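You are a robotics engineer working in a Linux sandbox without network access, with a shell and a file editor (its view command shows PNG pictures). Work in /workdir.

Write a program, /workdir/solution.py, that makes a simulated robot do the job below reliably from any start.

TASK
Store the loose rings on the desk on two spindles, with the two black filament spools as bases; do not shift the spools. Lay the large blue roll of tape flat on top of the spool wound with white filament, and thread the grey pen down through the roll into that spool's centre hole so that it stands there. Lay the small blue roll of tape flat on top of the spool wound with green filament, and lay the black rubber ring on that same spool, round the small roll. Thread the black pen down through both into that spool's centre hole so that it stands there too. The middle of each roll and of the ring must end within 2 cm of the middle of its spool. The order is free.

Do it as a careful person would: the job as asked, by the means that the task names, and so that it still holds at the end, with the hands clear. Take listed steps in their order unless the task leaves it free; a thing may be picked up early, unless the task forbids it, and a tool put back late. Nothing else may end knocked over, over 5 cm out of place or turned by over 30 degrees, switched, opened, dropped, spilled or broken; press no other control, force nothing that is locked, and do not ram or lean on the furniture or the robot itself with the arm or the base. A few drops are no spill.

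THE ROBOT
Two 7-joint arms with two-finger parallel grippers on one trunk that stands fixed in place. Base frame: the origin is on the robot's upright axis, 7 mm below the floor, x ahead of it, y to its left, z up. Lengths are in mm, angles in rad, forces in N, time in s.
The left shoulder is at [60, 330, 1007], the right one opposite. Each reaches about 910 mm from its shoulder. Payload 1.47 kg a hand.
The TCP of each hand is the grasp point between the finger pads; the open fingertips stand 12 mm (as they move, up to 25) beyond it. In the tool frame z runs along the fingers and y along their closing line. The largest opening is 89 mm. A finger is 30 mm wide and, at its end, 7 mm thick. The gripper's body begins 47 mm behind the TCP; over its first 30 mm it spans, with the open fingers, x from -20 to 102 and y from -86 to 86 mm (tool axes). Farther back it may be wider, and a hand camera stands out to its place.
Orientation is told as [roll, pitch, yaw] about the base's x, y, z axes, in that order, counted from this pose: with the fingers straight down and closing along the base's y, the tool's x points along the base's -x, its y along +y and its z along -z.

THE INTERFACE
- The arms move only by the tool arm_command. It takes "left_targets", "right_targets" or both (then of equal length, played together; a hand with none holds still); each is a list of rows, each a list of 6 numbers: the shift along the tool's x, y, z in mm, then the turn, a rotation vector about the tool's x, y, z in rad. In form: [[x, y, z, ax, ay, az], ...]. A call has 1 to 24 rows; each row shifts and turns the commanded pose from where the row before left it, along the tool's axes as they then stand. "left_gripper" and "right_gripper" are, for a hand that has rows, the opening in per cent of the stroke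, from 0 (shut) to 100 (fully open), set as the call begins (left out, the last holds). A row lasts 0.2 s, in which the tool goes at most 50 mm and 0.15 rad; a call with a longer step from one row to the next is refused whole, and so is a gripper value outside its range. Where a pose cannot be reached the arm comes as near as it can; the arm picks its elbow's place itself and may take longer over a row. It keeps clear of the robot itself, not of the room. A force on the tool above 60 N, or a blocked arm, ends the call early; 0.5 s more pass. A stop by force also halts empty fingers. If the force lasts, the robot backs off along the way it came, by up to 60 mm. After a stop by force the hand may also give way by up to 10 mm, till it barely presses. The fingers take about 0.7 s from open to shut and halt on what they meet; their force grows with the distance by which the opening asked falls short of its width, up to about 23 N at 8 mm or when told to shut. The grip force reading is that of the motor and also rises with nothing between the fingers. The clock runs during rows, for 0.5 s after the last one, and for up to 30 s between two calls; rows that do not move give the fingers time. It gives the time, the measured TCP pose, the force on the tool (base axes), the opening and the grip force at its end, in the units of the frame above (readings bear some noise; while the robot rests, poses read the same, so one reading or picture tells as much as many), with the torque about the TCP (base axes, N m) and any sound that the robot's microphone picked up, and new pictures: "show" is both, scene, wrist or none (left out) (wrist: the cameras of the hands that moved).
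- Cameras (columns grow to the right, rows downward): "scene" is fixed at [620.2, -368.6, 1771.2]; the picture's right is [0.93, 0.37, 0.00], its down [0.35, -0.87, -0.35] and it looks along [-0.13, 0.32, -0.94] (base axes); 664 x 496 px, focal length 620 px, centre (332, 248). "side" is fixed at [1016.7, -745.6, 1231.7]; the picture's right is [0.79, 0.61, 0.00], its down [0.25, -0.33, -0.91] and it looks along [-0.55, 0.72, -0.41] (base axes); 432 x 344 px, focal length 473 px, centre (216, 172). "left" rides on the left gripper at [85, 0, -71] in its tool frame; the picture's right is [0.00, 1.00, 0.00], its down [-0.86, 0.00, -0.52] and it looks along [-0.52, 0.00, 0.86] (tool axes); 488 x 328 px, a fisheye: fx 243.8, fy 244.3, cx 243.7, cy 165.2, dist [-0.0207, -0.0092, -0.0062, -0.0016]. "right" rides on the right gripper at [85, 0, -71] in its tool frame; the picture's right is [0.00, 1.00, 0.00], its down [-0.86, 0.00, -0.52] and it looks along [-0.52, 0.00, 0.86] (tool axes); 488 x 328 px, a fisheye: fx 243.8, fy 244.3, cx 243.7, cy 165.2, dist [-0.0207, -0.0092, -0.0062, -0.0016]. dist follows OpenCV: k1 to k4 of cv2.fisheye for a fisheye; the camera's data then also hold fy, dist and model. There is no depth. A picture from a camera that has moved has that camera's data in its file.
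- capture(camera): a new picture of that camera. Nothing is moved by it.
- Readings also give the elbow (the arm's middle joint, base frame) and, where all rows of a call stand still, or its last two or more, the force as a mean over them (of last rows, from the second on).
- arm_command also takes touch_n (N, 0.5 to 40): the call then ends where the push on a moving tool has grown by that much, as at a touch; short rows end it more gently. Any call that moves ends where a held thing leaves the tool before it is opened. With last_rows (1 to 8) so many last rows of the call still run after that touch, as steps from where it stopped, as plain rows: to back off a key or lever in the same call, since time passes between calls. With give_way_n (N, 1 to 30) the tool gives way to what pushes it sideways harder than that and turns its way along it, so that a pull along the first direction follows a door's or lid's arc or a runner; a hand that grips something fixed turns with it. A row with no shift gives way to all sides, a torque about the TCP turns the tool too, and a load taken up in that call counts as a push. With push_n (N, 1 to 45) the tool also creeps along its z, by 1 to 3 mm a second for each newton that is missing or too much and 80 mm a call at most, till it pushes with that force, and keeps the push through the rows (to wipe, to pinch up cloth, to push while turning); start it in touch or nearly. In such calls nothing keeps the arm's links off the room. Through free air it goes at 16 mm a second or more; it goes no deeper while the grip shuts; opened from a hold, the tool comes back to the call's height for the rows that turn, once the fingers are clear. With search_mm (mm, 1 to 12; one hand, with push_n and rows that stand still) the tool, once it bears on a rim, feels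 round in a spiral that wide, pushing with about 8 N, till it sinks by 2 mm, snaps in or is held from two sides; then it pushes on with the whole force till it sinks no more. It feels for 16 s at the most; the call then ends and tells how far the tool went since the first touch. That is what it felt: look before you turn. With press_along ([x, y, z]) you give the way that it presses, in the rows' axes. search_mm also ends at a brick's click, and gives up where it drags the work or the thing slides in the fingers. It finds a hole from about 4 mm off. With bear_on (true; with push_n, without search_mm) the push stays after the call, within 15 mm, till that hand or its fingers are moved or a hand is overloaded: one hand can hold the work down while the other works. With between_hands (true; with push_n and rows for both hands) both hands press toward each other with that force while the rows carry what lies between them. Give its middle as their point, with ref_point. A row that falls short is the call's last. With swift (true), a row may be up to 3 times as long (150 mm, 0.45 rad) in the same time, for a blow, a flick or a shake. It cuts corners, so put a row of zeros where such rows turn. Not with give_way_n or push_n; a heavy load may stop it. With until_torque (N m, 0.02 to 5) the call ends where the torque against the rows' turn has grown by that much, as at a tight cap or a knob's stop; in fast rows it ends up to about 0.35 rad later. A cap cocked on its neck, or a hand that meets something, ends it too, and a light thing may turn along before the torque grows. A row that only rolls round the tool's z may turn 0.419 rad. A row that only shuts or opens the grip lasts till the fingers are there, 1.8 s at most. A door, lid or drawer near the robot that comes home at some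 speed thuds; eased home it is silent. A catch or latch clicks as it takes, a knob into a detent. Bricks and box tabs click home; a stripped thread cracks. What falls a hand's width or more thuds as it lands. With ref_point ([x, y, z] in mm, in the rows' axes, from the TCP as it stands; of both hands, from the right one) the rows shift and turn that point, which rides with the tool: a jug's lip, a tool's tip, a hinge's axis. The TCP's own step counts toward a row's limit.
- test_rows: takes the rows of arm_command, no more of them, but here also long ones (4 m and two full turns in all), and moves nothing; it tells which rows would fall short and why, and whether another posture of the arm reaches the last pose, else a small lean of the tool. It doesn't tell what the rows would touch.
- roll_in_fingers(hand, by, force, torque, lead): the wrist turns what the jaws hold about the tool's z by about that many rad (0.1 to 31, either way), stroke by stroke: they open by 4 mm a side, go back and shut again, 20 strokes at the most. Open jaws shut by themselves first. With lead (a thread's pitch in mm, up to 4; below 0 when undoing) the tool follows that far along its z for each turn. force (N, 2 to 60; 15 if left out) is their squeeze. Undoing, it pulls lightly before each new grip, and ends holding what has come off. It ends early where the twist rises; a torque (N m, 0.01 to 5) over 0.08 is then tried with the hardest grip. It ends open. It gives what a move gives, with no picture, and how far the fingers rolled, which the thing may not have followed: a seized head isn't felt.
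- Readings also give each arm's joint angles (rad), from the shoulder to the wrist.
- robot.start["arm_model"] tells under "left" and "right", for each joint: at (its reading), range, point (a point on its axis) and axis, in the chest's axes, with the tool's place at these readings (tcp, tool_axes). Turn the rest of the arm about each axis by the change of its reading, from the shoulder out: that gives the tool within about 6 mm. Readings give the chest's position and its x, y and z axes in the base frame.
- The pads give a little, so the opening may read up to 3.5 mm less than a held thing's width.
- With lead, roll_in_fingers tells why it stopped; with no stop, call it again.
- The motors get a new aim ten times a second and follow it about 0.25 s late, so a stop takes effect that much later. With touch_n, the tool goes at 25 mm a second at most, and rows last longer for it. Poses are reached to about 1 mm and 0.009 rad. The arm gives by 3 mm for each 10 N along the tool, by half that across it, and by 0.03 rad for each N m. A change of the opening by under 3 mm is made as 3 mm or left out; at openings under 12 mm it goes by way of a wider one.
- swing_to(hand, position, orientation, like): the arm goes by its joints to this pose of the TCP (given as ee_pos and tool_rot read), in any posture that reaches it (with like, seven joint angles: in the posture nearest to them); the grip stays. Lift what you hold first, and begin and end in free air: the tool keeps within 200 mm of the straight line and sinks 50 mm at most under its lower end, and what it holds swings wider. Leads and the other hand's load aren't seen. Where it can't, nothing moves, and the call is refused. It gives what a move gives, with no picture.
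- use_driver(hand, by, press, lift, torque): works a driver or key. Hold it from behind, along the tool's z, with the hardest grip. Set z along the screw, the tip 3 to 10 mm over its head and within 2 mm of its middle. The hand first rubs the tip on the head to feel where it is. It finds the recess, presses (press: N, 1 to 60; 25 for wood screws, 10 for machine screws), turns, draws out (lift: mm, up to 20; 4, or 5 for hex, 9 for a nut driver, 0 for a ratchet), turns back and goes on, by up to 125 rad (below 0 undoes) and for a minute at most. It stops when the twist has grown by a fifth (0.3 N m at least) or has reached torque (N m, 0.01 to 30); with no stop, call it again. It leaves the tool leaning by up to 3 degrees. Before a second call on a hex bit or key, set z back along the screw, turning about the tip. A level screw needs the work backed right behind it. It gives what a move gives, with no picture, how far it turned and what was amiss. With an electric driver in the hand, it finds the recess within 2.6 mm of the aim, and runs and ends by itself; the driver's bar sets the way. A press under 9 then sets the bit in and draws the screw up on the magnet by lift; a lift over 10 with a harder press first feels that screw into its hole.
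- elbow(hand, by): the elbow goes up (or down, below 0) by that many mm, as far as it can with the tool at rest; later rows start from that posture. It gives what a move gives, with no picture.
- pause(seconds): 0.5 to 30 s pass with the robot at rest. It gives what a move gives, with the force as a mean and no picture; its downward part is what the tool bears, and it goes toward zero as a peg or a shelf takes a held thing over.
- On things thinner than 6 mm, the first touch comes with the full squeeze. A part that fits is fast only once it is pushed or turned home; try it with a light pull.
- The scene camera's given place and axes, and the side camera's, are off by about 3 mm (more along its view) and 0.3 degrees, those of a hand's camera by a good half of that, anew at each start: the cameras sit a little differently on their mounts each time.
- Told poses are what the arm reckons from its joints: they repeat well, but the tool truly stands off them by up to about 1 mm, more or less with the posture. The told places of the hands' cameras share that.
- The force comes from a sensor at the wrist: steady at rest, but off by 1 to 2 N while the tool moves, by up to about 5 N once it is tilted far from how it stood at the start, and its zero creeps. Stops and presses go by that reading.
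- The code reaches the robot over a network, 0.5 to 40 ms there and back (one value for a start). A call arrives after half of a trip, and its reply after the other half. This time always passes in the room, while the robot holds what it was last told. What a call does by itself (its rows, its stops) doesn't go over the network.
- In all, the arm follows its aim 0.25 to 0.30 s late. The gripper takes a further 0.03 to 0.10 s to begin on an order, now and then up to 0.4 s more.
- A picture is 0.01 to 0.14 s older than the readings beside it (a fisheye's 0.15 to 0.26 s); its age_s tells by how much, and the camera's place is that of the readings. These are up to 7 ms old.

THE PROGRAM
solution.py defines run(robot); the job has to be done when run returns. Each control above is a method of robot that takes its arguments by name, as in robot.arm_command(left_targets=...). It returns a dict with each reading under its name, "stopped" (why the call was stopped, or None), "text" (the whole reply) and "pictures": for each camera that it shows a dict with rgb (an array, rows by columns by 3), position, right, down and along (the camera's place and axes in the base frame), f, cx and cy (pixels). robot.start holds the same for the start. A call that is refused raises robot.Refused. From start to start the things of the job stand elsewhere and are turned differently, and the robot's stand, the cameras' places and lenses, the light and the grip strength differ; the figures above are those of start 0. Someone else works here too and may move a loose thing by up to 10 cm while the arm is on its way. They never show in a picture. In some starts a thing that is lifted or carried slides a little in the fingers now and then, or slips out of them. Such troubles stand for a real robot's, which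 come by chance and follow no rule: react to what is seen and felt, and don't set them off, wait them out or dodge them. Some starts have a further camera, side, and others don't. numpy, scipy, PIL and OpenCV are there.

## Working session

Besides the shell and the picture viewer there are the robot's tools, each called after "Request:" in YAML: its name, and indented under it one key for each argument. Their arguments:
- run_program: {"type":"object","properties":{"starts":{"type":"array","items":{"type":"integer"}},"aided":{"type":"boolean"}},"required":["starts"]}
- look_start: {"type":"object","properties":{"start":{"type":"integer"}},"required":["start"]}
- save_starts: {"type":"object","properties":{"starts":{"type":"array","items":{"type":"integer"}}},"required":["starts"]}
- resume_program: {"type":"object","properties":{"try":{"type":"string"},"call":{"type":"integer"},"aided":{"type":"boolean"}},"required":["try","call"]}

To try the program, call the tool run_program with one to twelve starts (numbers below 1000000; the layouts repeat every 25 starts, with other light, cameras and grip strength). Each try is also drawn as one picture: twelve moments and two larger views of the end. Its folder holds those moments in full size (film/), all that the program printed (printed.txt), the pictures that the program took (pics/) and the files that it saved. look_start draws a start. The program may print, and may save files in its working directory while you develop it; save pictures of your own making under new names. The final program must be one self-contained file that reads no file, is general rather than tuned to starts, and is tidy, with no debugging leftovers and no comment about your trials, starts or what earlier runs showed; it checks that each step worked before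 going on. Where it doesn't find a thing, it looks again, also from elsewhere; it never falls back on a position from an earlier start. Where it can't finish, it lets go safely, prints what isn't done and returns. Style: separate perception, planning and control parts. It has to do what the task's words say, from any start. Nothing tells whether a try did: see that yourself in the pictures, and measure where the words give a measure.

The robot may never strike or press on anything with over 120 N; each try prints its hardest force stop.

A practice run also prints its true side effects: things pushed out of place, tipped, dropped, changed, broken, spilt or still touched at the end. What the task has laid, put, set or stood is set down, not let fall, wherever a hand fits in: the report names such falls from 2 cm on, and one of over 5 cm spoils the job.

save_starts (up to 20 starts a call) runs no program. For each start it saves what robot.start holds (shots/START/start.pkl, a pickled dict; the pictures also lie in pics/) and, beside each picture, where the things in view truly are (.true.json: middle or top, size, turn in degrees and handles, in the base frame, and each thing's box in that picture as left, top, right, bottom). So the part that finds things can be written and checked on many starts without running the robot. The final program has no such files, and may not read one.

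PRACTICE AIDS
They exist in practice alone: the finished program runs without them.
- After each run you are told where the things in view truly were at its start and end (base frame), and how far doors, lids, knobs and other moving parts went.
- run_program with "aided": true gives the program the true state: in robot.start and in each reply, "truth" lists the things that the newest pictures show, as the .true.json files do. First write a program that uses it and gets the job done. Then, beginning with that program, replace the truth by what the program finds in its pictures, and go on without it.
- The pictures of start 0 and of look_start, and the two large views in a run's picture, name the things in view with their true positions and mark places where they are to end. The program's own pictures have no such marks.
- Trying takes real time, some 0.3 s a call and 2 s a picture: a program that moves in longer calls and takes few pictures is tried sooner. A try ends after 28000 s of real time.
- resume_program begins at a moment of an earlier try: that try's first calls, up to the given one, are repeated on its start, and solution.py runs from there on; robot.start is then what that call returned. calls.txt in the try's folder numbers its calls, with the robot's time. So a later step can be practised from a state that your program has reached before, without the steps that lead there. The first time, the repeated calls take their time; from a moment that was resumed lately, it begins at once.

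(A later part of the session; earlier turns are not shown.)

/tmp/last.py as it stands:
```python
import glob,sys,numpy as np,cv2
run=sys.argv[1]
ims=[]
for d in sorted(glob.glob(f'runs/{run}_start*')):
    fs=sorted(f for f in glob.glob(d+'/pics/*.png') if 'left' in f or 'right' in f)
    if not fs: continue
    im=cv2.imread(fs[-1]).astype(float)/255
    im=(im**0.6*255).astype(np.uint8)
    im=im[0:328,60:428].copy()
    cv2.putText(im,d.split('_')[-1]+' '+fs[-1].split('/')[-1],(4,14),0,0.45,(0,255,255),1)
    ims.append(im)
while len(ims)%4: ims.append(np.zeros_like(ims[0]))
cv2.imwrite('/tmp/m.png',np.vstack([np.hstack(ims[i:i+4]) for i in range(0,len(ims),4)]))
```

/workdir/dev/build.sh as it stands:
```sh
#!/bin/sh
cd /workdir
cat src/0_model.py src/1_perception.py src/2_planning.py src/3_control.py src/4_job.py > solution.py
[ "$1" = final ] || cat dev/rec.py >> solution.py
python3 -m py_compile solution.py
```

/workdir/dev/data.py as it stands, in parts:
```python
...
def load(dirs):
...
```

Request:
run_program:
  starts: [306]
  aided: true

```text
start 306: the program ran to its end; ended at 282 s after 185 calls; force stops 0; side effects: none; picture: runs/058_start306/film.png
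truly, at the start (base frame, mm): masking tape middle [664.0, 289.0, 746.0], turned -168.0 degrees; filament spool middle [616.0, 72.0, 753.0], turned 54.0 degrees; pen middle [327.0, 4.0, 738.0], turned -70.0 degrees; insulating tape middle [498.0, 147.0, 743.0], turned 21.0 degrees; filament spool middle [668.0, -126.0, 753.0], turned -102.0 degrees; ball stand middle [816.0, 61.0, 743.0], turned -39.0 degrees; pen middle [471.0, -22.0, 738.0], turned 32.0 degrees; keyboard esc key middle [742.0, -238.0, 748.0], slid to -0.0 (shut 0.0, open 3.0)
truly, at the end (base frame, mm): masking tape middle [617.0, 70.0, 786.0], turned 170.0 degrees; filament spool middle [616.0, 72.0, 753.0], turned 54.0 degrees; pen middle [617.0, 72.0, 803.0], turned 166.0 degrees; insulating tape middle [668.0, -125.0, 783.0], turned -9.0 degrees; filament spool middle [668.0, -126.0, 753.0], turned -102.0 degrees; ball stand middle [665.0, -132.0, 783.0], turned -10.0 degrees; pen middle [669.0, -127.0, 803.0], turned 157.0 degrees; flannel shirt middle [305.0, 685.0, 1433.0], turned -40.0 degrees
truly, parts that move: keyboard esc key slides from 0 (shut) to 3 (open) mm: -0 at the start, -0 to -0 on the way, -0 at the end; keyboard letter a key slides from 0 (shut) to 3 (open) mm: -0 at the start, -0 to -0 on the way, -0 at the end; keyboard letter q key slides from 0 (shut) to 3 (open) mm: -0 at the start, -0 to -0 on the way, -0 at the end; keyboard one key slides from 0 (shut) to 3 (open) mm: -0 at the start, -0 to -0 on the way, -0 at the end; keyboard letter z key slides from 0 (shut) to 3 (open) mm: -0 at the start, -0 to -0 on the way, -0 at the end; keyboard letter s key slides from 0 (shut) to 3 (open) mm: -0 at the start, -0 to -0 on the way, -0 at the end; keyboard letter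 w key slides from 0 (shut) to 3 (open) mm: -0 at the start, -0 to -0 on the way, -0 at the end; keyboard two key slides from 0 (shut) to 3 (open) mm: -0 at the start, -0 to -0 on the way, -0 at the end
```

```bash
cd /workdir && dev/build.sh final; cat dev/edge.py dev/rec.py >> solution.py; python -m py_compile solution.py
```

```text
(no output)
```

Request:
run_program:
  starts: [10,22]
  aided: true

```text
start 10: the program ran to its end; ended at 251 s after 154 calls; force stops 0; side effects: none; picture: runs/059_start10/film.png
truly, at the start (base frame, mm): masking tape middle [694.0, 261.0, 759.0], turned 127.0 degrees; filament spool middle [635.0, 73.0, 767.0], turned -121.0 degrees; pen middle [443.0, 37.0, 751.0], turned -146.0 degrees; insulating tape middle [529.0, 182.0, 756.0], turned -166.0 degrees; filament spool middle [718.0, -102.0, 767.0], turned -119.0 degrees; ball stand middle [827.0, 30.0, 757.0], turned -39.0 degrees; pen middle [547.0, -104.0, 751.0], turned 30.0 degrees
truly, at the end (base frame, mm): masking tape middle [694.0, 261.0, 759.0], turned 127.0 degrees; filament spool middle [635.0, 73.0, 767.0], turned -121.0 degrees; pen middle [443.0, 37.0, 751.0], turned -146.0 degrees; insulating tape middle [718.0, -103.0, 796.0], turned 117.0 degrees; filament spool middle [718.0, -102.0, 767.0], turned -119.0 degrees; ball stand middle [827.0, 30.0, 757.0], turned -39.0 degrees; pen middle [547.0, -104.0, 751.0], turned 30.0 degrees; flannel shirt middle [313.0, 652.0, 1446.0], turned -39.0 degrees
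truly, parts that move: keyboard one key slides from 0 (shut) to 3 (open) mm: -0 at the start, -0 to -0 on the way, -0 at the end; keyboard letter q key slides from 0 (shut) to 3 (open) mm: -0 at the start, -0 to -0 on the way, -0 at the end; keyboard letter a key slides from 0 (shut) to 3 (open) mm: -0 at the start, -0 to -0 on the way, -0 at the end; keyboard esc key slides from 0 (shut) to 3 (open) mm: -0 at the start, -0 to -0 on the way, -0 at the end; keyboard two key slides from 0 (shut) to 3 (open) mm: -0 at the start, -0 to -0 on the way, -0 at the end; keyboard letter z key slides from 0 (shut) to 3 (open) mm: -0 at the start, -0 to -0 on the way, -0 at the end; keyboard letter w key slides from 0 (shut) to 3 (open) mm: -0 at the start, -0 to -0 on the way, -0 at the end; keyboard letter s key slides from 0 (shut) to 3 (open) mm: -0 at the start, -0 to -0 on the way, -0 at the end
Setback: STOOD small roll at [672. -46. 776.] [-0.64  0.77  0.  ].

start 22: the program ran to its end; ended at 191 s after 119 calls; force stops 0; side effects: insulating tape tipped; picture: runs/059_start22/film.png
truly, at the start (base frame, mm): masking tape middle [564.0, 364.0, 745.0], turned -38.0 degrees; filament spool middle [549.0, 68.0, 753.0], turned -58.0 degrees; pen middle [322.0, 1.0, 737.0], turned -46.0 degrees; insulating tape middle [381.0, 121.0, 742.0], turned -51.0 degrees; filament spool middle [638.0, -150.0, 753.0], turned -115.0 degrees; ball stand middle [815.0, 104.0, 743.0], turned -38.0 degrees; pen middle [441.0, -113.0, 737.0], turned 21.0 degrees; rubber stress toy middle [711.0, 189.0, 759.0], turned -38.0 degrees
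truly, at the end (base frame, mm): masking tape middle [564.0, 364.0, 745.0], turned -38.0 degrees; filament spool middle [549.0, 68.0, 753.0], turned -58.0 degrees; pen middle [322.0, 1.0, 737.0], turned -46.0 degrees; insulating tape middle [639.0, -148.0, 782.0], turned 35.0 degrees; filament spool middle [638.0, -150.0, 753.0], turned -115.0 degrees; ball stand middle [815.0, 104.0, 743.0], turned -38.0 degrees; pen middle [441.0, -113.0, 737.0], turned 21.0 degrees; flannel shirt middle [256.0, 671.0, 1432.0], turned -38.0 degrees
truly, parts that move: keyboard esc key slides from 0 (shut) to 3 (open) mm: -0 at the start, -0 to -0 on the way, -0 at the end; keyboard letter a key slides from 0 (shut) to 3 (open) mm: -0 at the start, -0 to -0 on the way, -0 at the end; keyboard letter z key slides from 0 (shut) to 3 (open) mm: -0 at the start, -0 to -0 on the way, -0 at the end; keyboard letter q key slides from 0 (shut) to 3 (open) mm: -0 at the start, -0 to -0 on the way, -0 at the end; keyboard one key slides from 0 (shut) to 3 (open) mm: -0 at the start, -0 to -0 on the way, -0 at the end; keyboard letter s key slides from 0 (shut) to 3 (open) mm: -0 at the start, -0 to -0 on the way, -0 at the end; keyboard letter w key slides from 0 (shut) to 3 (open) mm: -0 at the start, -0 to -0 on the way, -0 at the end; keyboard letter x key slides from 0 (shut) to 3 (open) mm: -0 at the start, -0 to -0 on the way, -0 at the end
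Setback: the small roll slipped.
```

```bash
cd /workdir && dev/build.sh final && cmp solution.py dev/final_v5.py && echo "final build restored"; for s in 10 22; do grep -E " (pick_up|put_down|look_for) " runs/059_start$s/trace.txt | sed -E 's/ [0-9]+\.[0-9]s$//; s/(small|large) roll/r/g; s/\.[0-9]([],])/\1/g; s/, /,/g; s/ +/ /g; s/cost[0-9.]+ //; s/ax\[[^]]*\]/^/g' | awk '$1>70'; done
```

```text
final build restored
81 look_for [r] -> True
94 pick_up [G(right lean0 o42 [668,-49,820]) r[553,-6,776]^] -> True
108 put_down [r[553,-6,776]^] -> None
122 pick_up [G(left lean-42 o84 [538,-21,781]) r[718,-102,794]] -> True
138 put_down [r[718,-102,794]] -> None
75 look_for [r] -> True
89 pick_up [G(right lean0 o84 [332,100,759]) r[638,-151,782]] -> True
104 put_down [r[638,-151,782]] -> None
```

```bash
cd /workdir && python - <<'E'
import sys; sys.path.insert(0,'/workdir/dev')
from data import *
from scipy.spatial.transform import Rotation as Ro
for d in sorted(glob.glob('runs/05[679]_*')):
    L=pickle.load(open(d+'/log.pkl','rb'))
    if d.endswith(('start4','start13')): continue
    for i,(n,tag,k,r) in enumerate(L):
        if n=='capture' and 'seat_has_changed' in tag:
            h=k['camera']; rd=L[i-1][3]
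            if rd[h+'_width']>30: continue
            t=[x for x in r['truth'] if x['name']=='insulating tape']
            Rm=Ro.from_euler('xyz',rd[h+'_tool_rot']).as_matrix()@np.diag([-1,1,-1])
            lost=[j for j in range(i,i+8) if 'left the tool' in (L[j][3].get('stopped') or '')]
            print(d[5:],i,'staging' if '_stand' in tag else 'recovery','roll in tool',(Rm.T@(np.array(t[0]['centre'])-rd[h+'_ee_pos'])).round() if t else None,rd[h+'_width'],rd[h+'_finger_force'],'LOST' if lost else '')
        if 'left the tool' in (r.get('stopped') or ''):
            h='left' if 'left_targets' in k else 'right'; j=max(x for x in range(i) if h+'_width' in L[x][3])
            c=max(x for x in range(i) if L[x][0]=='capture'); t=[x for x in L[c][3]['truth'] if x['name']=='insulating tape']; rd=L[c-1][3]
            Rm=Ro.from_euler('xyz',rd[h+'_tool_rot']).as_matrix()@np.diag([-1,1,-1])
            print('   slip',d[5:],i,'width',L[j][3][h+'_width'],'last seen in tool',(Rm.T@(np.array(t[0]['centre'])-rd[h+'_ee_pos'])).round())
E
for s in 1 22 3 7 10; do echo "start $s: $(cat runs/0[0-4]*_start$s/printed.txt runs/05[0-5]_start$s/printed.txt 2>/dev/null | grep -c slipped) slips in $(ls -d runs/0[0-4]*_start$s runs/05[0-5]_start$s 2>/dev/null | wc -l) earlier runs"; done
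```

```text
056_start10 52 staging roll in tool [-6.  0. 43.] 18.7 21.5 
056_start10 98 recovery roll in tool [-4. -3. 44.] 20.5 22.4 
056_start10 148 recovery roll in tool [ 4.  3. 47.] 19.4 20.6 
056_start3 53 staging roll in tool [-1.  0. 42.] 18.8 23.0 
056_start306 53 staging roll in tool [ 1. -1. 41.] 19.2 19.4 
   slip 057_start1 50 width 19.3 last seen in tool [ 0. -0. 42.]
057_start10 52 staging roll in tool [-8.  0. 44.] 19.1 20.7 
057_start10 97 recovery roll in tool [ 2.  1. 42.] 18.7 20.5 
057_start22 53 staging roll in tool [-1.  0. 43.] 18.9 17.7 
057_start22 98 recovery roll in tool [ 2.  0. 43.] 18.9 19.5 
057_start3 54 staging roll in tool [-1. -1. 41.] 19.2 23.2 
057_start3 99 recovery roll in tool [-1. -0. 40.] 19.2 22.5 
   slip 057_start306 27 width 60.8 last seen in tool [-11.  -0.  18.]
   slip 057_start306 63 width 60.8 last seen in tool [ 0.  1. 16.]
057_start7 53 staging roll in tool [-1.  1. 42.] 19.2 23.9 
057_start7 98 recovery roll in tool [ 2. -0. 43.] 19.2 26.5 
059_start10 52 staging roll in tool [-9. -0. 42.] 19.1 21.4 
059_start10 97 recovery roll in tool [-0.  0. 43.] 18.7 20.2 
059_start22 53 staging roll in tool [ 1.  0. 42.] 19.2 17.8 LOST
   slip 059_start22 54 width 19.2 last seen in tool [ 1.  0. 42.]
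start 1: 2 slips in 4 earlier runs
start 22: 0 slips in 1 earlier runs
start 3: 0 slips in 4 earlier runs
start 7: 0 slips in 2 earlier runs
start 10: 0 slips in 1 earlier runs
```

Request:
run_program:
  starts: [400,402,404,406,408,410,412,414,416,418,420,422]

```text
start 400: the program ran to its end; ended at 267 s after 182 calls; force stops 0; side effects: none; picture: runs/060_start400/film.png
truly, at the start (base frame, mm): masking tape middle [593.0, 108.0, 759.0], turned -46.0 degrees; filament spool middle [566.0, -79.0, 767.0], turned 43.0 degrees; pen middle [386.0, -115.0, 751.0], turned -10.0 degrees; insulating tape middle [475.0, 51.0, 756.0], turned 142.0 degrees; filament spool middle [660.0, -221.0, 767.0], turned 41.0 degrees; ball stand middle [812.0, -123.0, 757.0], turned -49.0 degrees; pen middle [513.0, -321.0, 751.0], turned 169.0 degrees
truly, at the end (base frame, mm): masking tape middle [567.0, -78.0, 799.0], turned -61.0 degrees; filament spool middle [566.0, -79.0, 767.0], turned 43.0 degrees; pen middle [567.0, -79.0, 817.0], turned -50.0 degrees; insulating tape middle [660.0, -221.0, 796.0], turned 113.0 degrees; filament spool middle [660.0, -221.0, 767.0], turned 41.0 degrees; ball stand middle [655.0, -226.0, 797.0], turned -70.0 degrees; pen middle [661.0, -222.0, 817.0], turned -177.0 degrees; flannel shirt middle [409.0, 576.0, 1446.0], turned -49.0 degrees
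truly, parts that move: keyboard one key slides from 0 (shut) to 3 (open) mm: -0 at the start, -0 to -0 on the way, -0 at the end; keyboard letter q key slides from 0 (shut) to 3 (open) mm: -0 at the start, -0 to -0 on the way, -0 at the end; keyboard esc key slides from 0 (shut) to 3 (open) mm: -0 at the start, -0 to -0 on the way, -0 at the end; keyboard letter a key slides from 0 (shut) to 3 (open) mm: -0 at the start, -0 to -0 on the way, -0 at the end; keyboard letter z key slides from 0 (shut) to 3 (open) mm: -0 at the start, -0 to -0 on the way, -0 at the end; keyboard two key slides from 0 (shut) to 3 (open) mm: -0 at the start, -0 to -0 on the way, -0 at the end; keyboard letter w key slides from 0 (shut) to 3 (open) mm: -0 at the start, -0 to -0 on the way, -0 at the end; keyboard letter s key slides from 0 (shut) to 3 (open) mm: -0 at the start, -0 to -0 on the way, -0 at the end

start 402: the program ran to its end; ended at 277 s after 184 calls; force stops 0; side effects: none; picture: runs/060_start402/film.png
truly, at the start (base frame, mm): masking tape middle [653.0, 148.0, 758.0], turned -94.0 degrees; filament spool middle [621.0, -76.0, 765.0], turned 48.0 degrees; pen middle [443.0, -73.0, 750.0], turned 54.0 degrees; insulating tape middle [574.0, 43.0, 755.0], turned -134.0 degrees; filament spool middle [668.0, -276.0, 765.0], turned 104.0 degrees; ball stand middle [832.0, -142.0, 755.0], turned -152.0 degrees; pen middle [536.0, -409.0, 750.0], turned -87.0 degrees; keyboard esc key middle [666.0, -445.0, 760.0], slid to -0.0 (shut 0.0, open 3.0); keyboard letter z key middle [690.0, -443.0, 760.0], slid to -0.0 (shut 0.0, open 3.0); keyboard letter a key middle [701.0, -425.0, 760.0], slid to -0.0 (shut 0.0, open 3.0); keyboard letter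 q key middle [714.0, -409.0, 760.0], slid to -0.0 (shut 0.0, open 3.0); keyboard letter x key middle [701.0, -459.0, 760.0], slid to -0.0 (shut 0.0, open 3.0); keyboard one key middle [725.0, -392.0, 760.0], slid to -0.0 (shut 0.0, open 3.0); keyboard letter s key middle [713.0, -441.0, 760.0], slid to -0.0 (shut 0.0, open 3.0); keyboard letter w key middle [725.0, -425.0, 760.0], slid to -0.0 (shut 0.0, open 3.0); keyboard two key middle [737.0, -408.0, 760.0], slid to -0.0 (shut 0.0, open 3.0)
truly, at the end (base frame, mm): masking tape middle [621.0, -75.0, 798.0], turned -114.0 degrees; filament spool middle [621.0, -76.0, 765.0], turned 48.0 degrees; pen middle [621.0, -76.0, 815.0], turned 142.0 degrees; insulating tape middle [668.0, -275.0, 795.0], turned -164.0 degrees; filament spool middle [668.0, -276.0, 765.0], turned 104.0 degrees; ball stand middle [663.0, -281.0, 795.0], turned 176.0 degrees; pen middle [668.0, -275.0, 815.0], turned 130.0 degrees; flannel shirt middle [437.0, 551.0, 1445.0], turned -52.0 degrees
truly, parts that move: keyboard esc key slides from 0 (shut) to 3 (open) mm: -0 at the start, -0 to -0 on the way, -0 at the end; keyboard letter z key slides from 0 (shut) to 3 (open) mm: -0 at the start, -0 to -0 on the way, -0 at the end; keyboard letter a key slides from 0 (shut) to 3 (open) mm: -0 at the start, -0 to -0 on the way, -0 at the end; keyboard letter q key slides from 0 (shut) to 3 (open) mm: -0 at the start, -0 to -0 on the way, -0 at the end; keyboard letter x key slides from 0 (shut) to 3 (open) mm: -0 at the start, -0 to -0 on the way, -0 at the end; keyboard one key slides from 0 (shut) to 3 (open) mm: -0 at the start, -0 to -0 on the way, -0 at the end; keyboard letter s key slides from 0 (shut) to 3 (open) mm: -0 at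 the start, -0 to -0 on the way, -0 at the end; keyboard letter w key slides from 0 (shut) to 3 (open) mm: -0 at the start, -0 to -0 on the way, -0 at the end

start 404: the program ran to its end; ended at 493 s after 313 calls; force stops 0; side effects: none; picture: runs/060_start404/film.png
truly, at the start (base frame, mm): masking tape middle [626.0, 230.0, 750.0], turned -39.0 degrees; filament spool middle [595.0, -17.0, 758.0], turned -128.0 degrees; pen middle [466.0, 13.0, 742.0], turned 72.0 degrees; insulating tape middle [564.0, 125.0, 747.0], turned 47.0 degrees; filament spool middle [674.0, -135.0, 758.0], turned 140.0 degrees; ball stand middle [822.0, 38.0, 748.0], turned -43.0 degrees; pen middle [583.0, -192.0, 742.0], turned -27.0 degrees; flannel shirt middle [299.0, 630.0, 1437.0], turned -41.0 degrees; keyboard esc key middle [743.0, -284.0, 753.0], slid to -0.0 (shut 0.0, open 3.0)
truly, at the end (base frame, mm): masking tape middle [595.0, -17.0, 790.0], turned -65.0 degrees; filament spool middle [595.0, -17.0, 758.0], turned -128.0 degrees; pen middle [597.0, -16.0, 808.0], turned 56.0 degrees; insulating tape middle [675.0, -135.0, 787.0], turned 42.0 degrees; filament spool middle [675.0, -136.0, 758.0], turned 140.0 degrees; ball stand middle [667.0, -134.0, 788.0], turned -69.0 degrees; pen middle [673.0, -133.0, 808.0], turned -30.0 degrees; flannel shirt middle [295.0, 634.0, 1438.0], turned -41.0 degrees
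truly, parts that move: keyboard esc key slides from 0 (shut) to 3 (open) mm: -0 at the start, -0 to -0 on the way, -0 at the end; keyboard one key slides from 0 (shut) to 3 (open) mm: -0 at the start, -0 to -0 on the way, -0 at the end; keyboard letter q key slides from 0 (shut) to 3 (open) mm: -0 at the start, -0 to -0 on the way, -0 at the end; keyboard letter a key slides from 0 (shut) to 3 (open) mm: -0 at the start, -0 to -0 on the way, -0 at the end; keyboard letter z key slides from 0 (shut) to 3 (open) mm: -0 at the start, -0 to -0 on the way, -0 at the end; keyboard two key slides from 0 (shut) to 3 (open) mm: -0 at the start, -0 to -0 on the way, -0 at the end; keyboard letter w key slides from 0 (shut) to 3 (open) mm: -0 at the start, -0 to -0 on the way, -0 at the end; keyboard letter s key slides from 0 (shut) to 3 (open) mm: -0 at the start, -0 to -0 on the way, -0 at the end
Setback: the small roll slipped.
Setback: the large roll slipped.
Setback: the black pen slipped.

start 406: the program ran to its end; ended at 284 s after 185 calls; force stops 0; side effects: none; picture: runs/060_start406/film.png
truly, at the start (base frame, mm): masking tape middle [664.0, 289.0, 746.0], turned -168.0 degrees; filament spool middle [616.0, 72.0, 753.0], turned 54.0 degrees; pen middle [327.0, 4.0, 738.0], turned -70.0 degrees; insulating tape middle [498.0, 147.0, 743.0], turned 21.0 degrees; filament spool middle [668.0, -126.0, 753.0], turned -102.0 degrees; ball stand middle [816.0, 61.0, 743.0], turned -39.0 degrees; pen middle [471.0, -22.0, 738.0], turned 32.0 degrees; keyboard esc key middle [742.0, -238.0, 748.0], slid to -0.0 (shut 0.0, open 3.0); keyboard letter z key middle [765.0, -231.0, 748.0], slid to -0.0 (shut 0.0, open 3.0); keyboard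 letter a key middle [773.0, -212.0, 748.0], slid to -0.0 (shut 0.0, open 3.0)
truly, at the end (base frame, mm): masking tape middle [614.0, 74.0, 786.0], turned 171.0 degrees; filament spool middle [616.0, 72.0, 753.0], turned 54.0 degrees; pen middle [617.0, 74.0, 803.0], turned 170.0 degrees; insulating tape middle [666.0, -126.0, 783.0], turned -9.0 degrees; filament spool middle [668.0, -126.0, 753.0], turned -102.0 degrees; ball stand middle [661.0, -124.0, 783.0], turned -101.0 degrees; pen middle [666.0, -128.0, 803.0], turned -20.0 degrees; flannel shirt middle [305.0, 685.0, 1433.0], turned -40.0 degrees
truly, parts that move: keyboard esc key slides from 0 (shut) to 3 (open) mm: -0 at the start, -0 to -0 on the way, -0 at the end; keyboard letter z key slides from 0 (shut) to 3 (open) mm: -0 at the start, -0 to -0 on the way, -0 at the end; keyboard letter a key slides from 0 (shut) to 3 (open) mm: -0 at the start, -0 to -0 on the way, -0 at the end; keyboard letter q key slides from 0 (shut) to 3 (open) mm: -0 at the start, -0 to -0 on the way, -0 at the end; keyboard one key slides from 0 (shut) to 3 (open) mm: -0 at the start, -0 to -0 on the way, -0 at the end; keyboard letter s key slides from 0 (shut) to 3 (open) mm: -0 at the start, -0 to -0 on the way, -0 at the end; keyboard letter w key slides from 0 (shut) to 3 (open) mm: -0 at the start, -0 to -0 on the way, -0 at the end; keyboard two key slides from 0 (shut) to 3 (open) mm: -0 at the start, -0 to -0 on the way, -0 at the end

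start 408: the program ran to its end; ended at 288 s after 196 calls; force stops 0; side effects: none; picture: runs/060_start408/film.png
truly, at the start (base frame, mm): masking tape middle [686.0, 72.0, 760.0], turned -129.0 degrees; filament spool middle [595.0, -47.0, 768.0], turned 128.0 degrees; pen middle [307.0, -92.0, 752.0], turned 66.0 degrees; insulating tape middle [422.0, -37.0, 757.0], turned 30.0 degrees; filament spool middle [592.0, -338.0, 768.0], turned 159.0 degrees; ball stand middle [811.0, -152.0, 758.0], turned 11.0 degrees; pen middle [412.0, -160.0, 752.0], turned -160.0 degrees; flannel shirt middle [420.0, 556.0, 1447.0], turned -51.0 degrees; checked shirt middle [245.0, 787.0, 1427.0], turned -51.0 degrees; keyboard esc key middle [660.0, -437.0, 763.0], slid to -0.0 (shut 0.0, open 3.0)
truly, at the end (base frame, mm): masking tape middle [595.0, -47.0, 800.0], turned -145.0 degrees; filament spool middle [595.0, -47.0, 768.0], turned 128.0 degrees; pen middle [597.0, -45.0, 818.0], turned -110.0 degrees; insulating tape middle [591.0, -336.0, 797.0], turned -9.0 degrees; filament spool middle [592.0, -338.0, 768.0], turned 159.0 degrees; ball stand middle [596.0, -340.0, 798.0], turned -157.0 degrees; pen middle [592.0, -335.0, 818.0], turned -70.0 degrees; flannel shirt middle [420.0, 556.0, 1447.0], turned -51.0 degrees
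truly, parts that move: keyboard esc key slides from 0 (shut) to 3 (open) mm: -0 at the start, -0 to -0 on the way, -0 at the end; keyboard letter z key slides from 0 (shut) to 3 (open) mm: -0 at the start, -0 to -0 on the way, -0 at the end; keyboard letter a key slides from 0 (shut) to 3 (open) mm: -0 at the start, -0 to -0 on the way, -0 at the end; keyboard letter q key slides from 0 (shut) to 3 (open) mm: -0 at the start, -0 to -0 on the way, -0 at the end; keyboard one key slides from 0 (shut) to 3 (open) mm: -0 at the start, -0 to -0 on the way, -0 at the end; keyboard letter s key slides from 0 (shut) to 3 (open) mm: -0 at the start, -0 to -0 on the way, -0 at the end; keyboard letter x key slides from 0 (shut) to 3 (open) mm: -0 at the start, -0 to -0 on the way, -0 at the end; keyboard letter w key slides from 0 (shut) to 3 (open) mm: -0 at the start, -0 to -0 on the way, -0 at the end

start 410: the program ran to its end; ended at 511 s after 309 calls; force stops 0; side effects: none; picture: runs/060_start410/film.png
truly, at the start (base frame, mm): masking tape middle [694.0, 261.0, 759.0], turned 127.0 degrees; filament spool middle [635.0, 73.0, 767.0], turned -121.0 degrees; pen middle [443.0, 37.0, 751.0], turned -146.0 degrees; insulating tape middle [529.0, 182.0, 756.0], turned -166.0 degrees; filament spool middle [718.0, -102.0, 767.0], turned -119.0 degrees; ball stand middle [827.0, 30.0, 757.0], turned -39.0 degrees; pen middle [547.0, -104.0, 751.0], turned 30.0 degrees; flannel shirt middle [313.0, 652.0, 1446.0], turned -39.0 degrees; keyboard esc key middle [755.0, -269.0, 762.0], slid to -0.0 (shut 0.0, open 3.0); keyboard letter a key middle [785.0, -243.0, 762.0], slid to -0.0 (shut 0.0, open 3.0); keyboard letter z key middle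 [778.0, -262.0, 762.0], slid to -0.0 (shut 0.0, open 3.0); keyboard letter q key middle [794.0, -224.0, 762.0], slid to -0.0 (shut 0.0, open 3.0); keyboard one key middle [801.0, -204.0, 762.0], slid to -0.0 (shut 0.0, open 3.0)
truly, at the end (base frame, mm): masking tape middle [634.0, 71.0, 799.0], turned 105.0 degrees; filament spool middle [635.0, 73.0, 767.0], turned -121.0 degrees; pen middle [636.0, 74.0, 817.0], turned -134.0 degrees; insulating tape middle [716.0, -102.0, 796.0], turned 165.0 degrees; filament spool middle [718.0, -102.0, 767.0], turned -119.0 degrees; ball stand middle [709.0, -103.0, 797.0], turned -59.0 degrees; pen middle [715.0, -102.0, 817.0], turned -46.0 degrees; flannel shirt middle [313.0, 652.0, 1446.0], turned -39.0 degrees
truly, parts that move: keyboard esc key slides from 0 (shut) to 3 (open) mm: -0 at the start, -0 to -0 on the way, -0 at the end; keyboard letter a key slides from 0 (shut) to 3 (open) mm: -0 at the start, -0 to -0 on the way, -0 at the end; keyboard letter z key slides from 0 (shut) to 3 (open) mm: -0 at the start, -0 to -0 on the way, -0 at the end; keyboard letter q key slides from 0 (shut) to 3 (open) mm: -0 at the start, -0 to -0 on the way, -0 at the end; keyboard one key slides from 0 (shut) to 3 (open) mm: -0 at the start, -0 to -0 on the way, -0 at the end; keyboard two key slides from 0 (shut) to 3 (open) mm: -0 at the start, -0 to -0 on the way, -0 at the end; keyboard letter w key slides from 0 (shut) to 3 (open) mm: -0 at the start, -0 to -0 on the way, -0 at the end; keyboard letter s key slides from 0 (shut) to 3 (open) mm: -0 at the start, -0 to -0 on the way, -0 at the end
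Setback: the grey pen slipped.
Setback: the grey pen slipped.

start 412: the program ran to its end; ended at 293 s after 195 calls; force stops 0; side effects: none; picture: runs/060_start412/film.png
truly, at the start (base frame, mm): masking tape middle [737.0, 252.0, 750.0], turned 12.0 degrees; filament spool middle [654.0, 59.0, 757.0], turned 34.0 degrees; pen middle [419.0, 39.0, 742.0], turned -103.0 degrees; insulating tape middle [552.0, 199.0, 747.0], turned 82.0 degrees; filament spool middle [665.0, -230.0, 757.0], turned 138.0 degrees; ball stand middle [813.0, -42.0, 747.0], turned 34.0 degrees; pen middle [531.0, -86.0, 742.0], turned 2.0 degrees; flannel shirt middle [418.0, 672.0, 1437.0], turned -46.0 degrees
truly, at the end (base frame, mm): masking tape middle [652.0, 58.0, 790.0], turned -3.0 degrees; filament spool middle [654.0, 59.0, 757.0], turned 34.0 degrees; pen middle [654.0, 58.0, 807.0], turned 96.0 degrees; insulating tape middle [665.0, -231.0, 787.0], turned 45.0 degrees; filament spool middle [665.0, -230.0, 757.0], turned 138.0 degrees; ball stand middle [657.0, -225.0, 787.0], turned -92.0 degrees; pen middle [664.0, -232.0, 807.0], turned 100.0 degrees; flannel shirt middle [418.0, 672.0, 1437.0], turned -46.0 degrees
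truly, parts that move: keyboard one key slides from 0 (shut) to 3 (open) mm: -0 at the start, -0 to -0 on the way, -0 at the end; keyboard letter q key slides from 0 (shut) to 3 (open) mm: -0 at the start, -0 to -0 on the way, -0 at the end; keyboard esc key slides from 0 (shut) to 3 (open) mm: -0 at the start, -0 to -0 on the way, -0 at the end; keyboard letter a key slides from 0 (shut) to 3 (open) mm: -0 at the start, -0 to -0 on the way, -0 at the end; keyboard letter z key slides from 0 (shut) to 3 (open) mm: -0 at the start, -0 to -0 on the way, -0 at the end; keyboard two key slides from 0 (shut) to 3 (open) mm: -0 at the start, -0 to -0 on the way, -0 at the end; keyboard letter w key slides from 0 (shut) to 3 (open) mm: -0 at the start, -0 to -0 on the way, -0 at the end; keyboard letter s key slides from 0 (shut) to 3 (open) mm: -0 at the start, -0 to -0 on the way, -0 at the end

start 414: the program ran to its end; ended at 287 s after 185 calls; force stops 0; side effects: none; picture: runs/060_start414/film.png
truly, at the start (base frame, mm): masking tape middle [678.0, 235.0, 751.0], turned -24.0 degrees; filament spool middle [488.0, 155.0, 759.0], turned -25.0 degrees; pen middle [379.0, -26.0, 743.0], turned -135.0 degrees; insulating tape middle [368.0, 55.0, 748.0], turned 65.0 degrees; filament spool middle [573.0, -111.0, 759.0], turned -96.0 degrees; ball stand middle [809.0, 4.0, 749.0], turned -146.0 degrees; pen middle [469.0, -227.0, 743.0], turned -58.0 degrees; flannel shirt middle [315.0, 640.0, 1438.0], turned -43.0 degrees; keyboard esc key middle [694.0, -308.0, 754.0], slid to -0.0 (shut 0.0, open 3.0); keyboard letter z key middle [717.0, -303.0, 754.0], slid to -0.0 (shut 0.0, open 3.0); keyboard letter a key middle [726.0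, -284.0, 754.0], slid to -0.0 (shut 0.0, open 3.0); keyboard letter q key middle [736.0, -266.0, 754.0], slid to -0.0 (shut 0.0, open 3.0); keyboard one key middle [744.0, -247.0, 754.0], slid to -0.0 (shut 0.0, open 3.0)
truly, at the end (base frame, mm): masking tape middle [487.0, 153.0, 791.0], turned -29.0 degrees; filament spool middle [488.0, 155.0, 759.0], turned -25.0 degrees; pen middle [489.0, 154.0, 809.0], turned -40.0 degrees; insulating tape middle [574.0, -111.0, 788.0], turned 40.0 degrees; filament spool middle [573.0, -111.0, 759.0], turned -96.0 degrees; ball stand middle [570.0, -105.0, 789.0], turned 112.0 degrees; pen middle [574.0, -113.0, 809.0], turned -120.0 degrees; flannel shirt middle [315.0, 640.0, 1438.0], turned -43.0 degrees
truly, parts that move: keyboard esc key slides from 0 (shut) to 3 (open) mm: -0 at the start, -0 to -0 on the way, -0 at the end; keyboard letter z key slides from 0 (shut) to 3 (open) mm: -0 at the start, -0 to -0 on the way, -0 at the end; keyboard letter a key slides from 0 (shut) to 3 (open) mm: -0 at the start, -0 to -0 on the way, -0 at the end; keyboard letter q key slides from 0 (shut) to 3 (open) mm: -0 at the start, -0 to -0 on the way, -0 at the end; keyboard one key slides from 0 (shut) to 3 (open) mm: -0 at the start, -0 to -0 on the way, -0 at the end; keyboard two key slides from 0 (shut) to 3 (open) mm: -0 at the start, -0 to -0 on the way, -0 at the end; keyboard letter w key slides from 0 (shut) to 3 (open) mm: -0 at the start, -0 to -0 on the way, -0 at the end; keyboard letter s key slides from 0 (shut) to 3 (open) mm: -0 at the start, -0 to -0 on the way, -0 at the end

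start 416: the program ran to its end; ended at 289 s after 185 calls; force stops 0; side effects: none; picture: runs/060_start416/film.png
truly, at the start (base frame, mm): masking tape middle [692.0, 153.0, 758.0], turned 39.0 degrees; filament spool middle [596.0, -75.0, 765.0], turned 134.0 degrees; pen middle [464.0, 19.0, 750.0], turned 13.0 degrees; insulating tape middle [559.0, 115.0, 755.0], turned -32.0 degrees; filament spool middle [669.0, -209.0, 765.0], turned -127.0 degrees; ball stand middle [894.0, -40.0, 755.0], turned 39.0 degrees; pen middle [558.0, -284.0, 750.0], turned -61.0 degrees; flannel shirt middle [411.0, 604.0, 1445.0], turned -46.0 degrees
truly, at the end (base frame, mm): masking tape middle [595.0, -77.0, 798.0], turned 19.0 degrees; filament spool middle [596.0, -75.0, 765.0], turned 134.0 degrees; pen middle [597.0, -76.0, 815.0], turned 85.0 degrees; insulating tape middle [667.0, -208.0, 795.0], turned -61.0 degrees; filament spool middle [669.0, -209.0, 765.0], turned -127.0 degrees; ball stand middle [663.0, -213.0, 795.0], turned 114.0 degrees; pen middle [668.0, -208.0, 815.0], turned -178.0 degrees; flannel shirt middle [411.0, 604.0, 1445.0], turned -46.0 degrees
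truly, parts that move: keyboard one key slides from 0 (shut) to 3 (open) mm: -0 at the start, -0 to -0 on the way, -0 at the end; keyboard esc key slides from 0 (shut) to 3 (open) mm: -0 at the start, -0 to -0 on the way, -0 at the end; keyboard letter q key slides from 0 (shut) to 3 (open) mm: -0 at the start, -0 to -0 on the way, -0 at the end; keyboard letter a key slides from 0 (shut) to 3 (open) mm: -0 at the start, -0 to -0 on the way, -0 at the end; keyboard letter z key slides from 0 (shut) to 3 (open) mm: -0 at the start, -0 to -0 on the way, -0 at the end; keyboard two key slides from 0 (shut) to 3 (open) mm: -0 at the start, -0 to -0 on the way, -0 at the end; keyboard letter w key slides from 0 (shut) to 3 (open) mm: -0 at the start, -0 to -0 on the way, -0 at the end; keyboard letter s key slides from 0 (shut) to 3 (open) mm: -0 at the start, -0 to -0 on the way, -0 at the end

start 418: the program ran to its end; ended at 275 s after 184 calls; force stops 0; side effects: none; picture: runs/060_start418/film.png
truly, at the start (base frame, mm): masking tape middle [638.0, 309.0, 751.0], turned 57.0 degrees; filament spool middle [620.0, 54.0, 758.0], turned 54.0 degrees; pen middle [395.0, -16.0, 743.0], turned 81.0 degrees; insulating tape middle [497.0, 194.0, 748.0], turned -38.0 degrees; filament spool middle [668.0, -167.0, 758.0], turned -40.0 degrees; ball stand middle [862.0, 82.0, 748.0], turned -48.0 degrees; pen middle [496.0, -162.0, 743.0], turned -18.0 degrees; keyboard esc key middle [730.0, -271.0, 753.0], slid to -0.0 (shut 0.0, open 3.0); keyboard letter z key middle [754.0, -266.0, 753.0], slid to -0.0 (shut 0.0, open 3.0); keyboard letter a key middle [763.0, -247.0, 753.0], slid to -0.0 (shut 0.0, open 3.0); keyboard letter q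 key middle [773.0, -229.0, 753.0], slid to -0.0 (shut 0.0, open 3.0); keyboard one key middle [782.0, -210.0, 753.0], slid to -0.0 (shut 0.0, open 3.0); keyboard letter x key middle [767.0, -280.0, 753.0], slid to -0.0 (shut 0.0, open 3.0); keyboard letter s key middle [776.0, -261.0, 753.0], slid to -0.0 (shut 0.0, open 3.0); keyboard letter w key middle [786.0, -243.0, 753.0], slid to -0.0 (shut 0.0, open 3.0)
truly, at the end (base frame, mm): masking tape middle [619.0, 53.0, 791.0], turned 35.0 degrees; filament spool middle [620.0, 54.0, 758.0], turned 54.0 degrees; pen middle [623.0, 54.0, 808.0], turned 15.0 degrees; insulating tape middle [666.0, -167.0, 788.0], turned -69.0 degrees; filament spool middle [668.0, -168.0, 758.0], turned -41.0 degrees; ball stand middle [659.0, -165.0, 788.0], turned -95.0 degrees; pen middle [667.0, -167.0, 808.0], turned 30.0 degrees; flannel shirt middle [366.0, 684.0, 1438.0], turned -44.0 degrees
truly, parts that move: keyboard esc key slides from 0 (shut) to 3 (open) mm: -0 at the start, -0 to -0 on the way, -0 at the end; keyboard letter z key slides from 0 (shut) to 3 (open) mm: -0 at the start, -0 to -0 on the way, -0 at the end; keyboard letter a key slides from 0 (shut) to 3 (open) mm: -0 at the start, -0 to -0 on the way, -0 at the end; keyboard letter q key slides from 0 (shut) to 3 (open) mm: -0 at the start, -0 to -0 on the way, -0 at the end; keyboard one key slides from 0 (shut) to 3 (open) mm: -0 at the start, -0 to -0 on the way, -0 at the end; keyboard letter x key slides from 0 (shut) to 3 (open) mm: -0 at the start, -0 to -0 on the way, -0 at the end; keyboard letter s key slides from 0 (shut) to 3 (open) mm: -0 at the start, -0 to -0 on the way, -0 at the end; keyboard letter w key slides from 0 (shut) to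 3 (open) mm: -0 at the start, -0 to -0 on the way, -0 at the end

start 420: the program ran to its end; ended at 317 s after 205 calls; force stops 0; side effects: none; picture: runs/060_start420/film.png
truly, at the start (base frame, mm): masking tape middle [554.0, 207.0, 760.0], turned -145.0 degrees; filament spool middle [566.0, 3.0, 768.0], turned -47.0 degrees; pen middle [483.0, 123.0, 752.0], turned 117.0 degrees; insulating tape middle [450.0, -56.0, 757.0], turned 23.0 degrees; filament spool middle [622.0, -160.0, 768.0], turned 25.0 degrees; ball stand middle [794.0, -49.0, 758.0], turned -47.0 degrees; pen middle [547.0, -293.0, 752.0], turned -17.0 degrees; keyboard esc key middle [685.0, -336.0, 763.0], slid to -0.0 (shut 0.0, open 3.0); keyboard letter z key middle [708.0, -332.0, 763.0], slid to -0.0 (shut 0.0, open 3.0); keyboard letter a key middle [718.0, -314.0, 763.0], slid to -0.0 (shut 0.0, open 3.0); keyboard letter q key middle [729.0, -297.0, 763.0], slid to -0.0 (shut 0.0, open 3.0); keyboard letter x key middle [721.0, -347.0, 763.0], slid to -0.0 (shut 0.0, open 3.0); keyboard letter s key middle [731.0, -329.0, 763.0], slid to -0.0 (shut 0.0, open 3.0); keyboard one key middle [739.0, -278.0, 763.0], slid to -0.0 (shut 0.0, open 3.0); keyboard letter w key middle [742.0, -312.0, 763.0], slid to -0.0 (shut 0.0, open 3.0); keyboard letter c key middle [734.0, -362.0, 763.0], slid to -0.0 (shut 0.0, open 3.0)
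truly, at the end (base frame, mm): masking tape middle [565.0, 1.0, 800.0], turned -163.0 degrees; filament spool middle [566.0, 3.0, 768.0], turned -47.0 degrees; pen middle [566.0, 2.0, 818.0], turned 96.0 degrees; insulating tape middle [624.0, -159.0, 797.0], turned -1.0 degrees; filament spool middle [626.0, -160.0, 768.0], turned 22.0 degrees; ball stand middle [628.0, -159.0, 798.0], turned 159.0 degrees; pen middle [620.0, -161.0, 818.0], turned 150.0 degrees; flannel shirt middle [364.0, 634.0, 1447.0], turned -47.0 degrees
truly, parts that move: keyboard esc key slides from 0 (shut) to 3 (open) mm: -0 at the start, -0 to -0 on the way, -0 at the end; keyboard letter z key slides from 0 (shut) to 3 (open) mm: -0 at the start, -0 to -0 on the way, -0 at the end; keyboard letter a key slides from 0 (shut) to 3 (open) mm: -0 at the start, -0 to -0 on the way, -0 at the end; keyboard letter q key slides from 0 (shut) to 3 (open) mm: -0 at the start, -0 to -0 on the way, -0 at the end; keyboard letter x key slides from 0 (shut) to 3 (open) mm: -0 at the start, -0 to -0 on the way, -0 at the end; keyboard letter s key slides from 0 (shut) to 3 (open) mm: -0 at the start, -0 to -0 on the way, -0 at the end; keyboard one key slides from 0 (shut) to 3 (open) mm: -0 at the start, -0 to -0 on the way, -0 at the end; keyboard letter w key slides from 0 (shut) to 3 (open) mm: -0 at the start, -0 to -0 on the way, -0 at the end

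start 422: the program ran to its end; ended at 285 s after 187 calls; force stops 0; side effects: none; picture: runs/060_start422/film.png
truly, at the start (base frame, mm): masking tape middle [564.0, 364.0, 745.0], turned -38.0 degrees; filament spool middle [549.0, 68.0, 753.0], turned -58.0 degrees; pen middle [322.0, 1.0, 737.0], turned -46.0 degrees; insulating tape middle [381.0, 121.0, 742.0], turned -51.0 degrees; filament spool middle [638.0, -150.0, 753.0], turned -115.0 degrees; ball stand middle [815.0, 104.0, 743.0], turned -38.0 degrees; pen middle [441.0, -113.0, 737.0], turned 21.0 degrees; keyboard esc key middle [713.0, -242.0, 748.0], slid to -0.0 (shut 0.0, open 3.0); keyboard letter z key middle [736.0, -235.0, 748.0], slid to -0.0 (shut 0.0, open 3.0); keyboard letter a key middle [743.0, -215.0, 748.0], slid to -0.0 (shut 0.0, open 3.0); keyboard letter q key middle [751.0, -197.0, 748.0], slid to -0.0 (shut 0.0, open 3.0); keyboard letter x key middle [750.0, -248.0, 748.0], slid to -0.0 (shut 0.0, open 3.0); keyboard one key middle [758.0, -177.0, 748.0], slid to -0.0 (shut 0.0, open 3.0); keyboard letter s key middle [757.0, -228.0, 748.0], slid to -0.0 (shut 0.0, open 3.0); keyboard letter w key middle [766.0, -210.0, 748.0], slid to -0.0 (shut 0.0, open 3.0); keyboard two key middle [773.0, -190.0, 748.0], slid to -0.0 (shut 0.0, open 3.0)
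truly, at the end (base frame, mm): masking tape middle [548.0, 66.0, 785.0], turned -68.0 degrees; filament spool middle [549.0, 68.0, 753.0], turned -58.0 degrees; pen middle [542.0, 70.0, 803.0], turned -135.0 degrees; insulating tape middle [637.0, -150.0, 782.0], turned -86.0 degrees; filament spool middle [638.0, -150.0, 753.0], turned -115.0 degrees; ball stand middle [631.0, -145.0, 783.0], turned -95.0 degrees; pen middle [637.0, -151.0, 803.0], turned 45.0 degrees; flannel shirt middle [256.0, 671.0, 1432.0], turned -38.0 degrees
truly, parts that move: keyboard esc key slides from 0 (shut) to 3 (open) mm: -0 at the start, -0 to -0 on the way, -0 at the end; keyboard letter z key slides from 0 (shut) to 3 (open) mm: -0 at the start, -0 to -0 on the way, -0 at the end; keyboard letter a key slides from 0 (shut) to 3 (open) mm: -0 at the start, -0 to -0 on the way, -0 at the end; keyboard letter q key slides from 0 (shut) to 3 (open) mm: -0 at the start, -0 to -0 on the way, -0 at the end; keyboard letter x key slides from 0 (shut) to 3 (open) mm: -0 at the start, -0 to -0 on the way, -0 at the end; keyboard one key slides from 0 (shut) to 3 (open) mm: -0 at the start, -0 to -0 on the way, -0 at the end; keyboard letter s key slides from 0 (shut) to 3 (open) mm: -0 at the start, -0 to -0 on the way, -0 at the end; keyboard letter w key slides from 0 (shut) to 3 (open) mm: -0 at the start, -0 to -0 on the way, -0 at the end
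```

```bash
cd /workdir && python /tmp/last.py 060 && python - <<'E'
import cv2, numpy as np, glob
fs=sorted(glob.glob('runs/060_start420/film/*.png'))
ims=[]
for f in fs:
    im=cv2.imread(f); c=im[130:380,190:490]
    c=cv2.resize(c,(390,325),interpolation=cv2.INTER_CUBIC)
    c=np.clip((c/255.)**0.7*255,0,255).astype(np.uint8)
    cv2.putText(c,f.split('/')[-1],(3,14),0,0.5,(0,255,255),1); ims.append(c)
cv2.imwrite('/tmp/a.png',np.vstack([np.hstack(ims[i:i+4]) for i in range(0,12,4)]))
E
cat runs/060_start420/calls.txt | sed -n 36,165p | awk '{printf "%s:%d%s ",$1,$2,substr($4,1,1)} END{print ""}'; ls runs/060_start420/pics | grep png | sed 's/.png//; s/_left/l/; s/_right/r/' | tr '\n' ' '
```

```text
36:54p 37:54c 38:57s 39:58a 40:59p 41:59c 42:61a 43:62p 44:62c 45:64a 46:68a 47:69a 48:70p 49:70c 50:71a 51:72a 52:74a 53:75p 54:75c 55:81a 56:82p 57:82c 58:83a 59:86a 60:88a 61:89a 62:91a 63:93p 64:94a 65:96a 66:97p 67:97c 68:101s 69:102s 70:104s 71:105a 72:106p 73:106c 74:108a 75:109p 76:110c 77:112a 78:113a 79:114p 80:114c 81:116a 82:117a 83:118a 84:119p 85:119c 86:122a 87:123p 88:123c 89:125a 90:126a 91:128a 92:129a 93:131p 94:132a 95:135a 96:136p 97:136c 98:142s 99:143a 100:144p 101:144c 102:146a 103:147p 104:147c 105:149a 106:151a 107:152a 108:153p 109:153c 110:156a 111:157s 112:158a 113:159p 114:159c 115:162s 116:163a 117:164p 118:164c 119:166a 120:167p 121:167c 122:169a 123:171a 124:172a 125:173p 126:173c 127:179a 128:180a 129:182a 130:186a 131:187p 132:187c 133:189a 134:191a 135:192p 136:192c 137:193a 138:199a 139:199a 140:202a 141:203a 142:205p 143:206a 144:209a 145:210p 146:210c 147:213s 148:216s 149:217a 150:218p 151:218c 152:221a 153:222p 154:222c 155:224a 156:226a 157:227a 158:228p 159:228c 160:234a 161:235a 162:236a 163:242a 164:242a 165:243p 
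000l 000r 000_scene 000_side 004_scene 008r 011r 016r 020r 025r 031r 034r 045r 050r 054r 060r 066r 070r 082r 090l 093l 098l 104l 107l 118l 123l 126l 132l 137l 142l 145l 151l 158l 163l 174l 180l 183l 189l 197l 206l 217l 219_scene 222l 225l 229l 232l 235l 239l 
```

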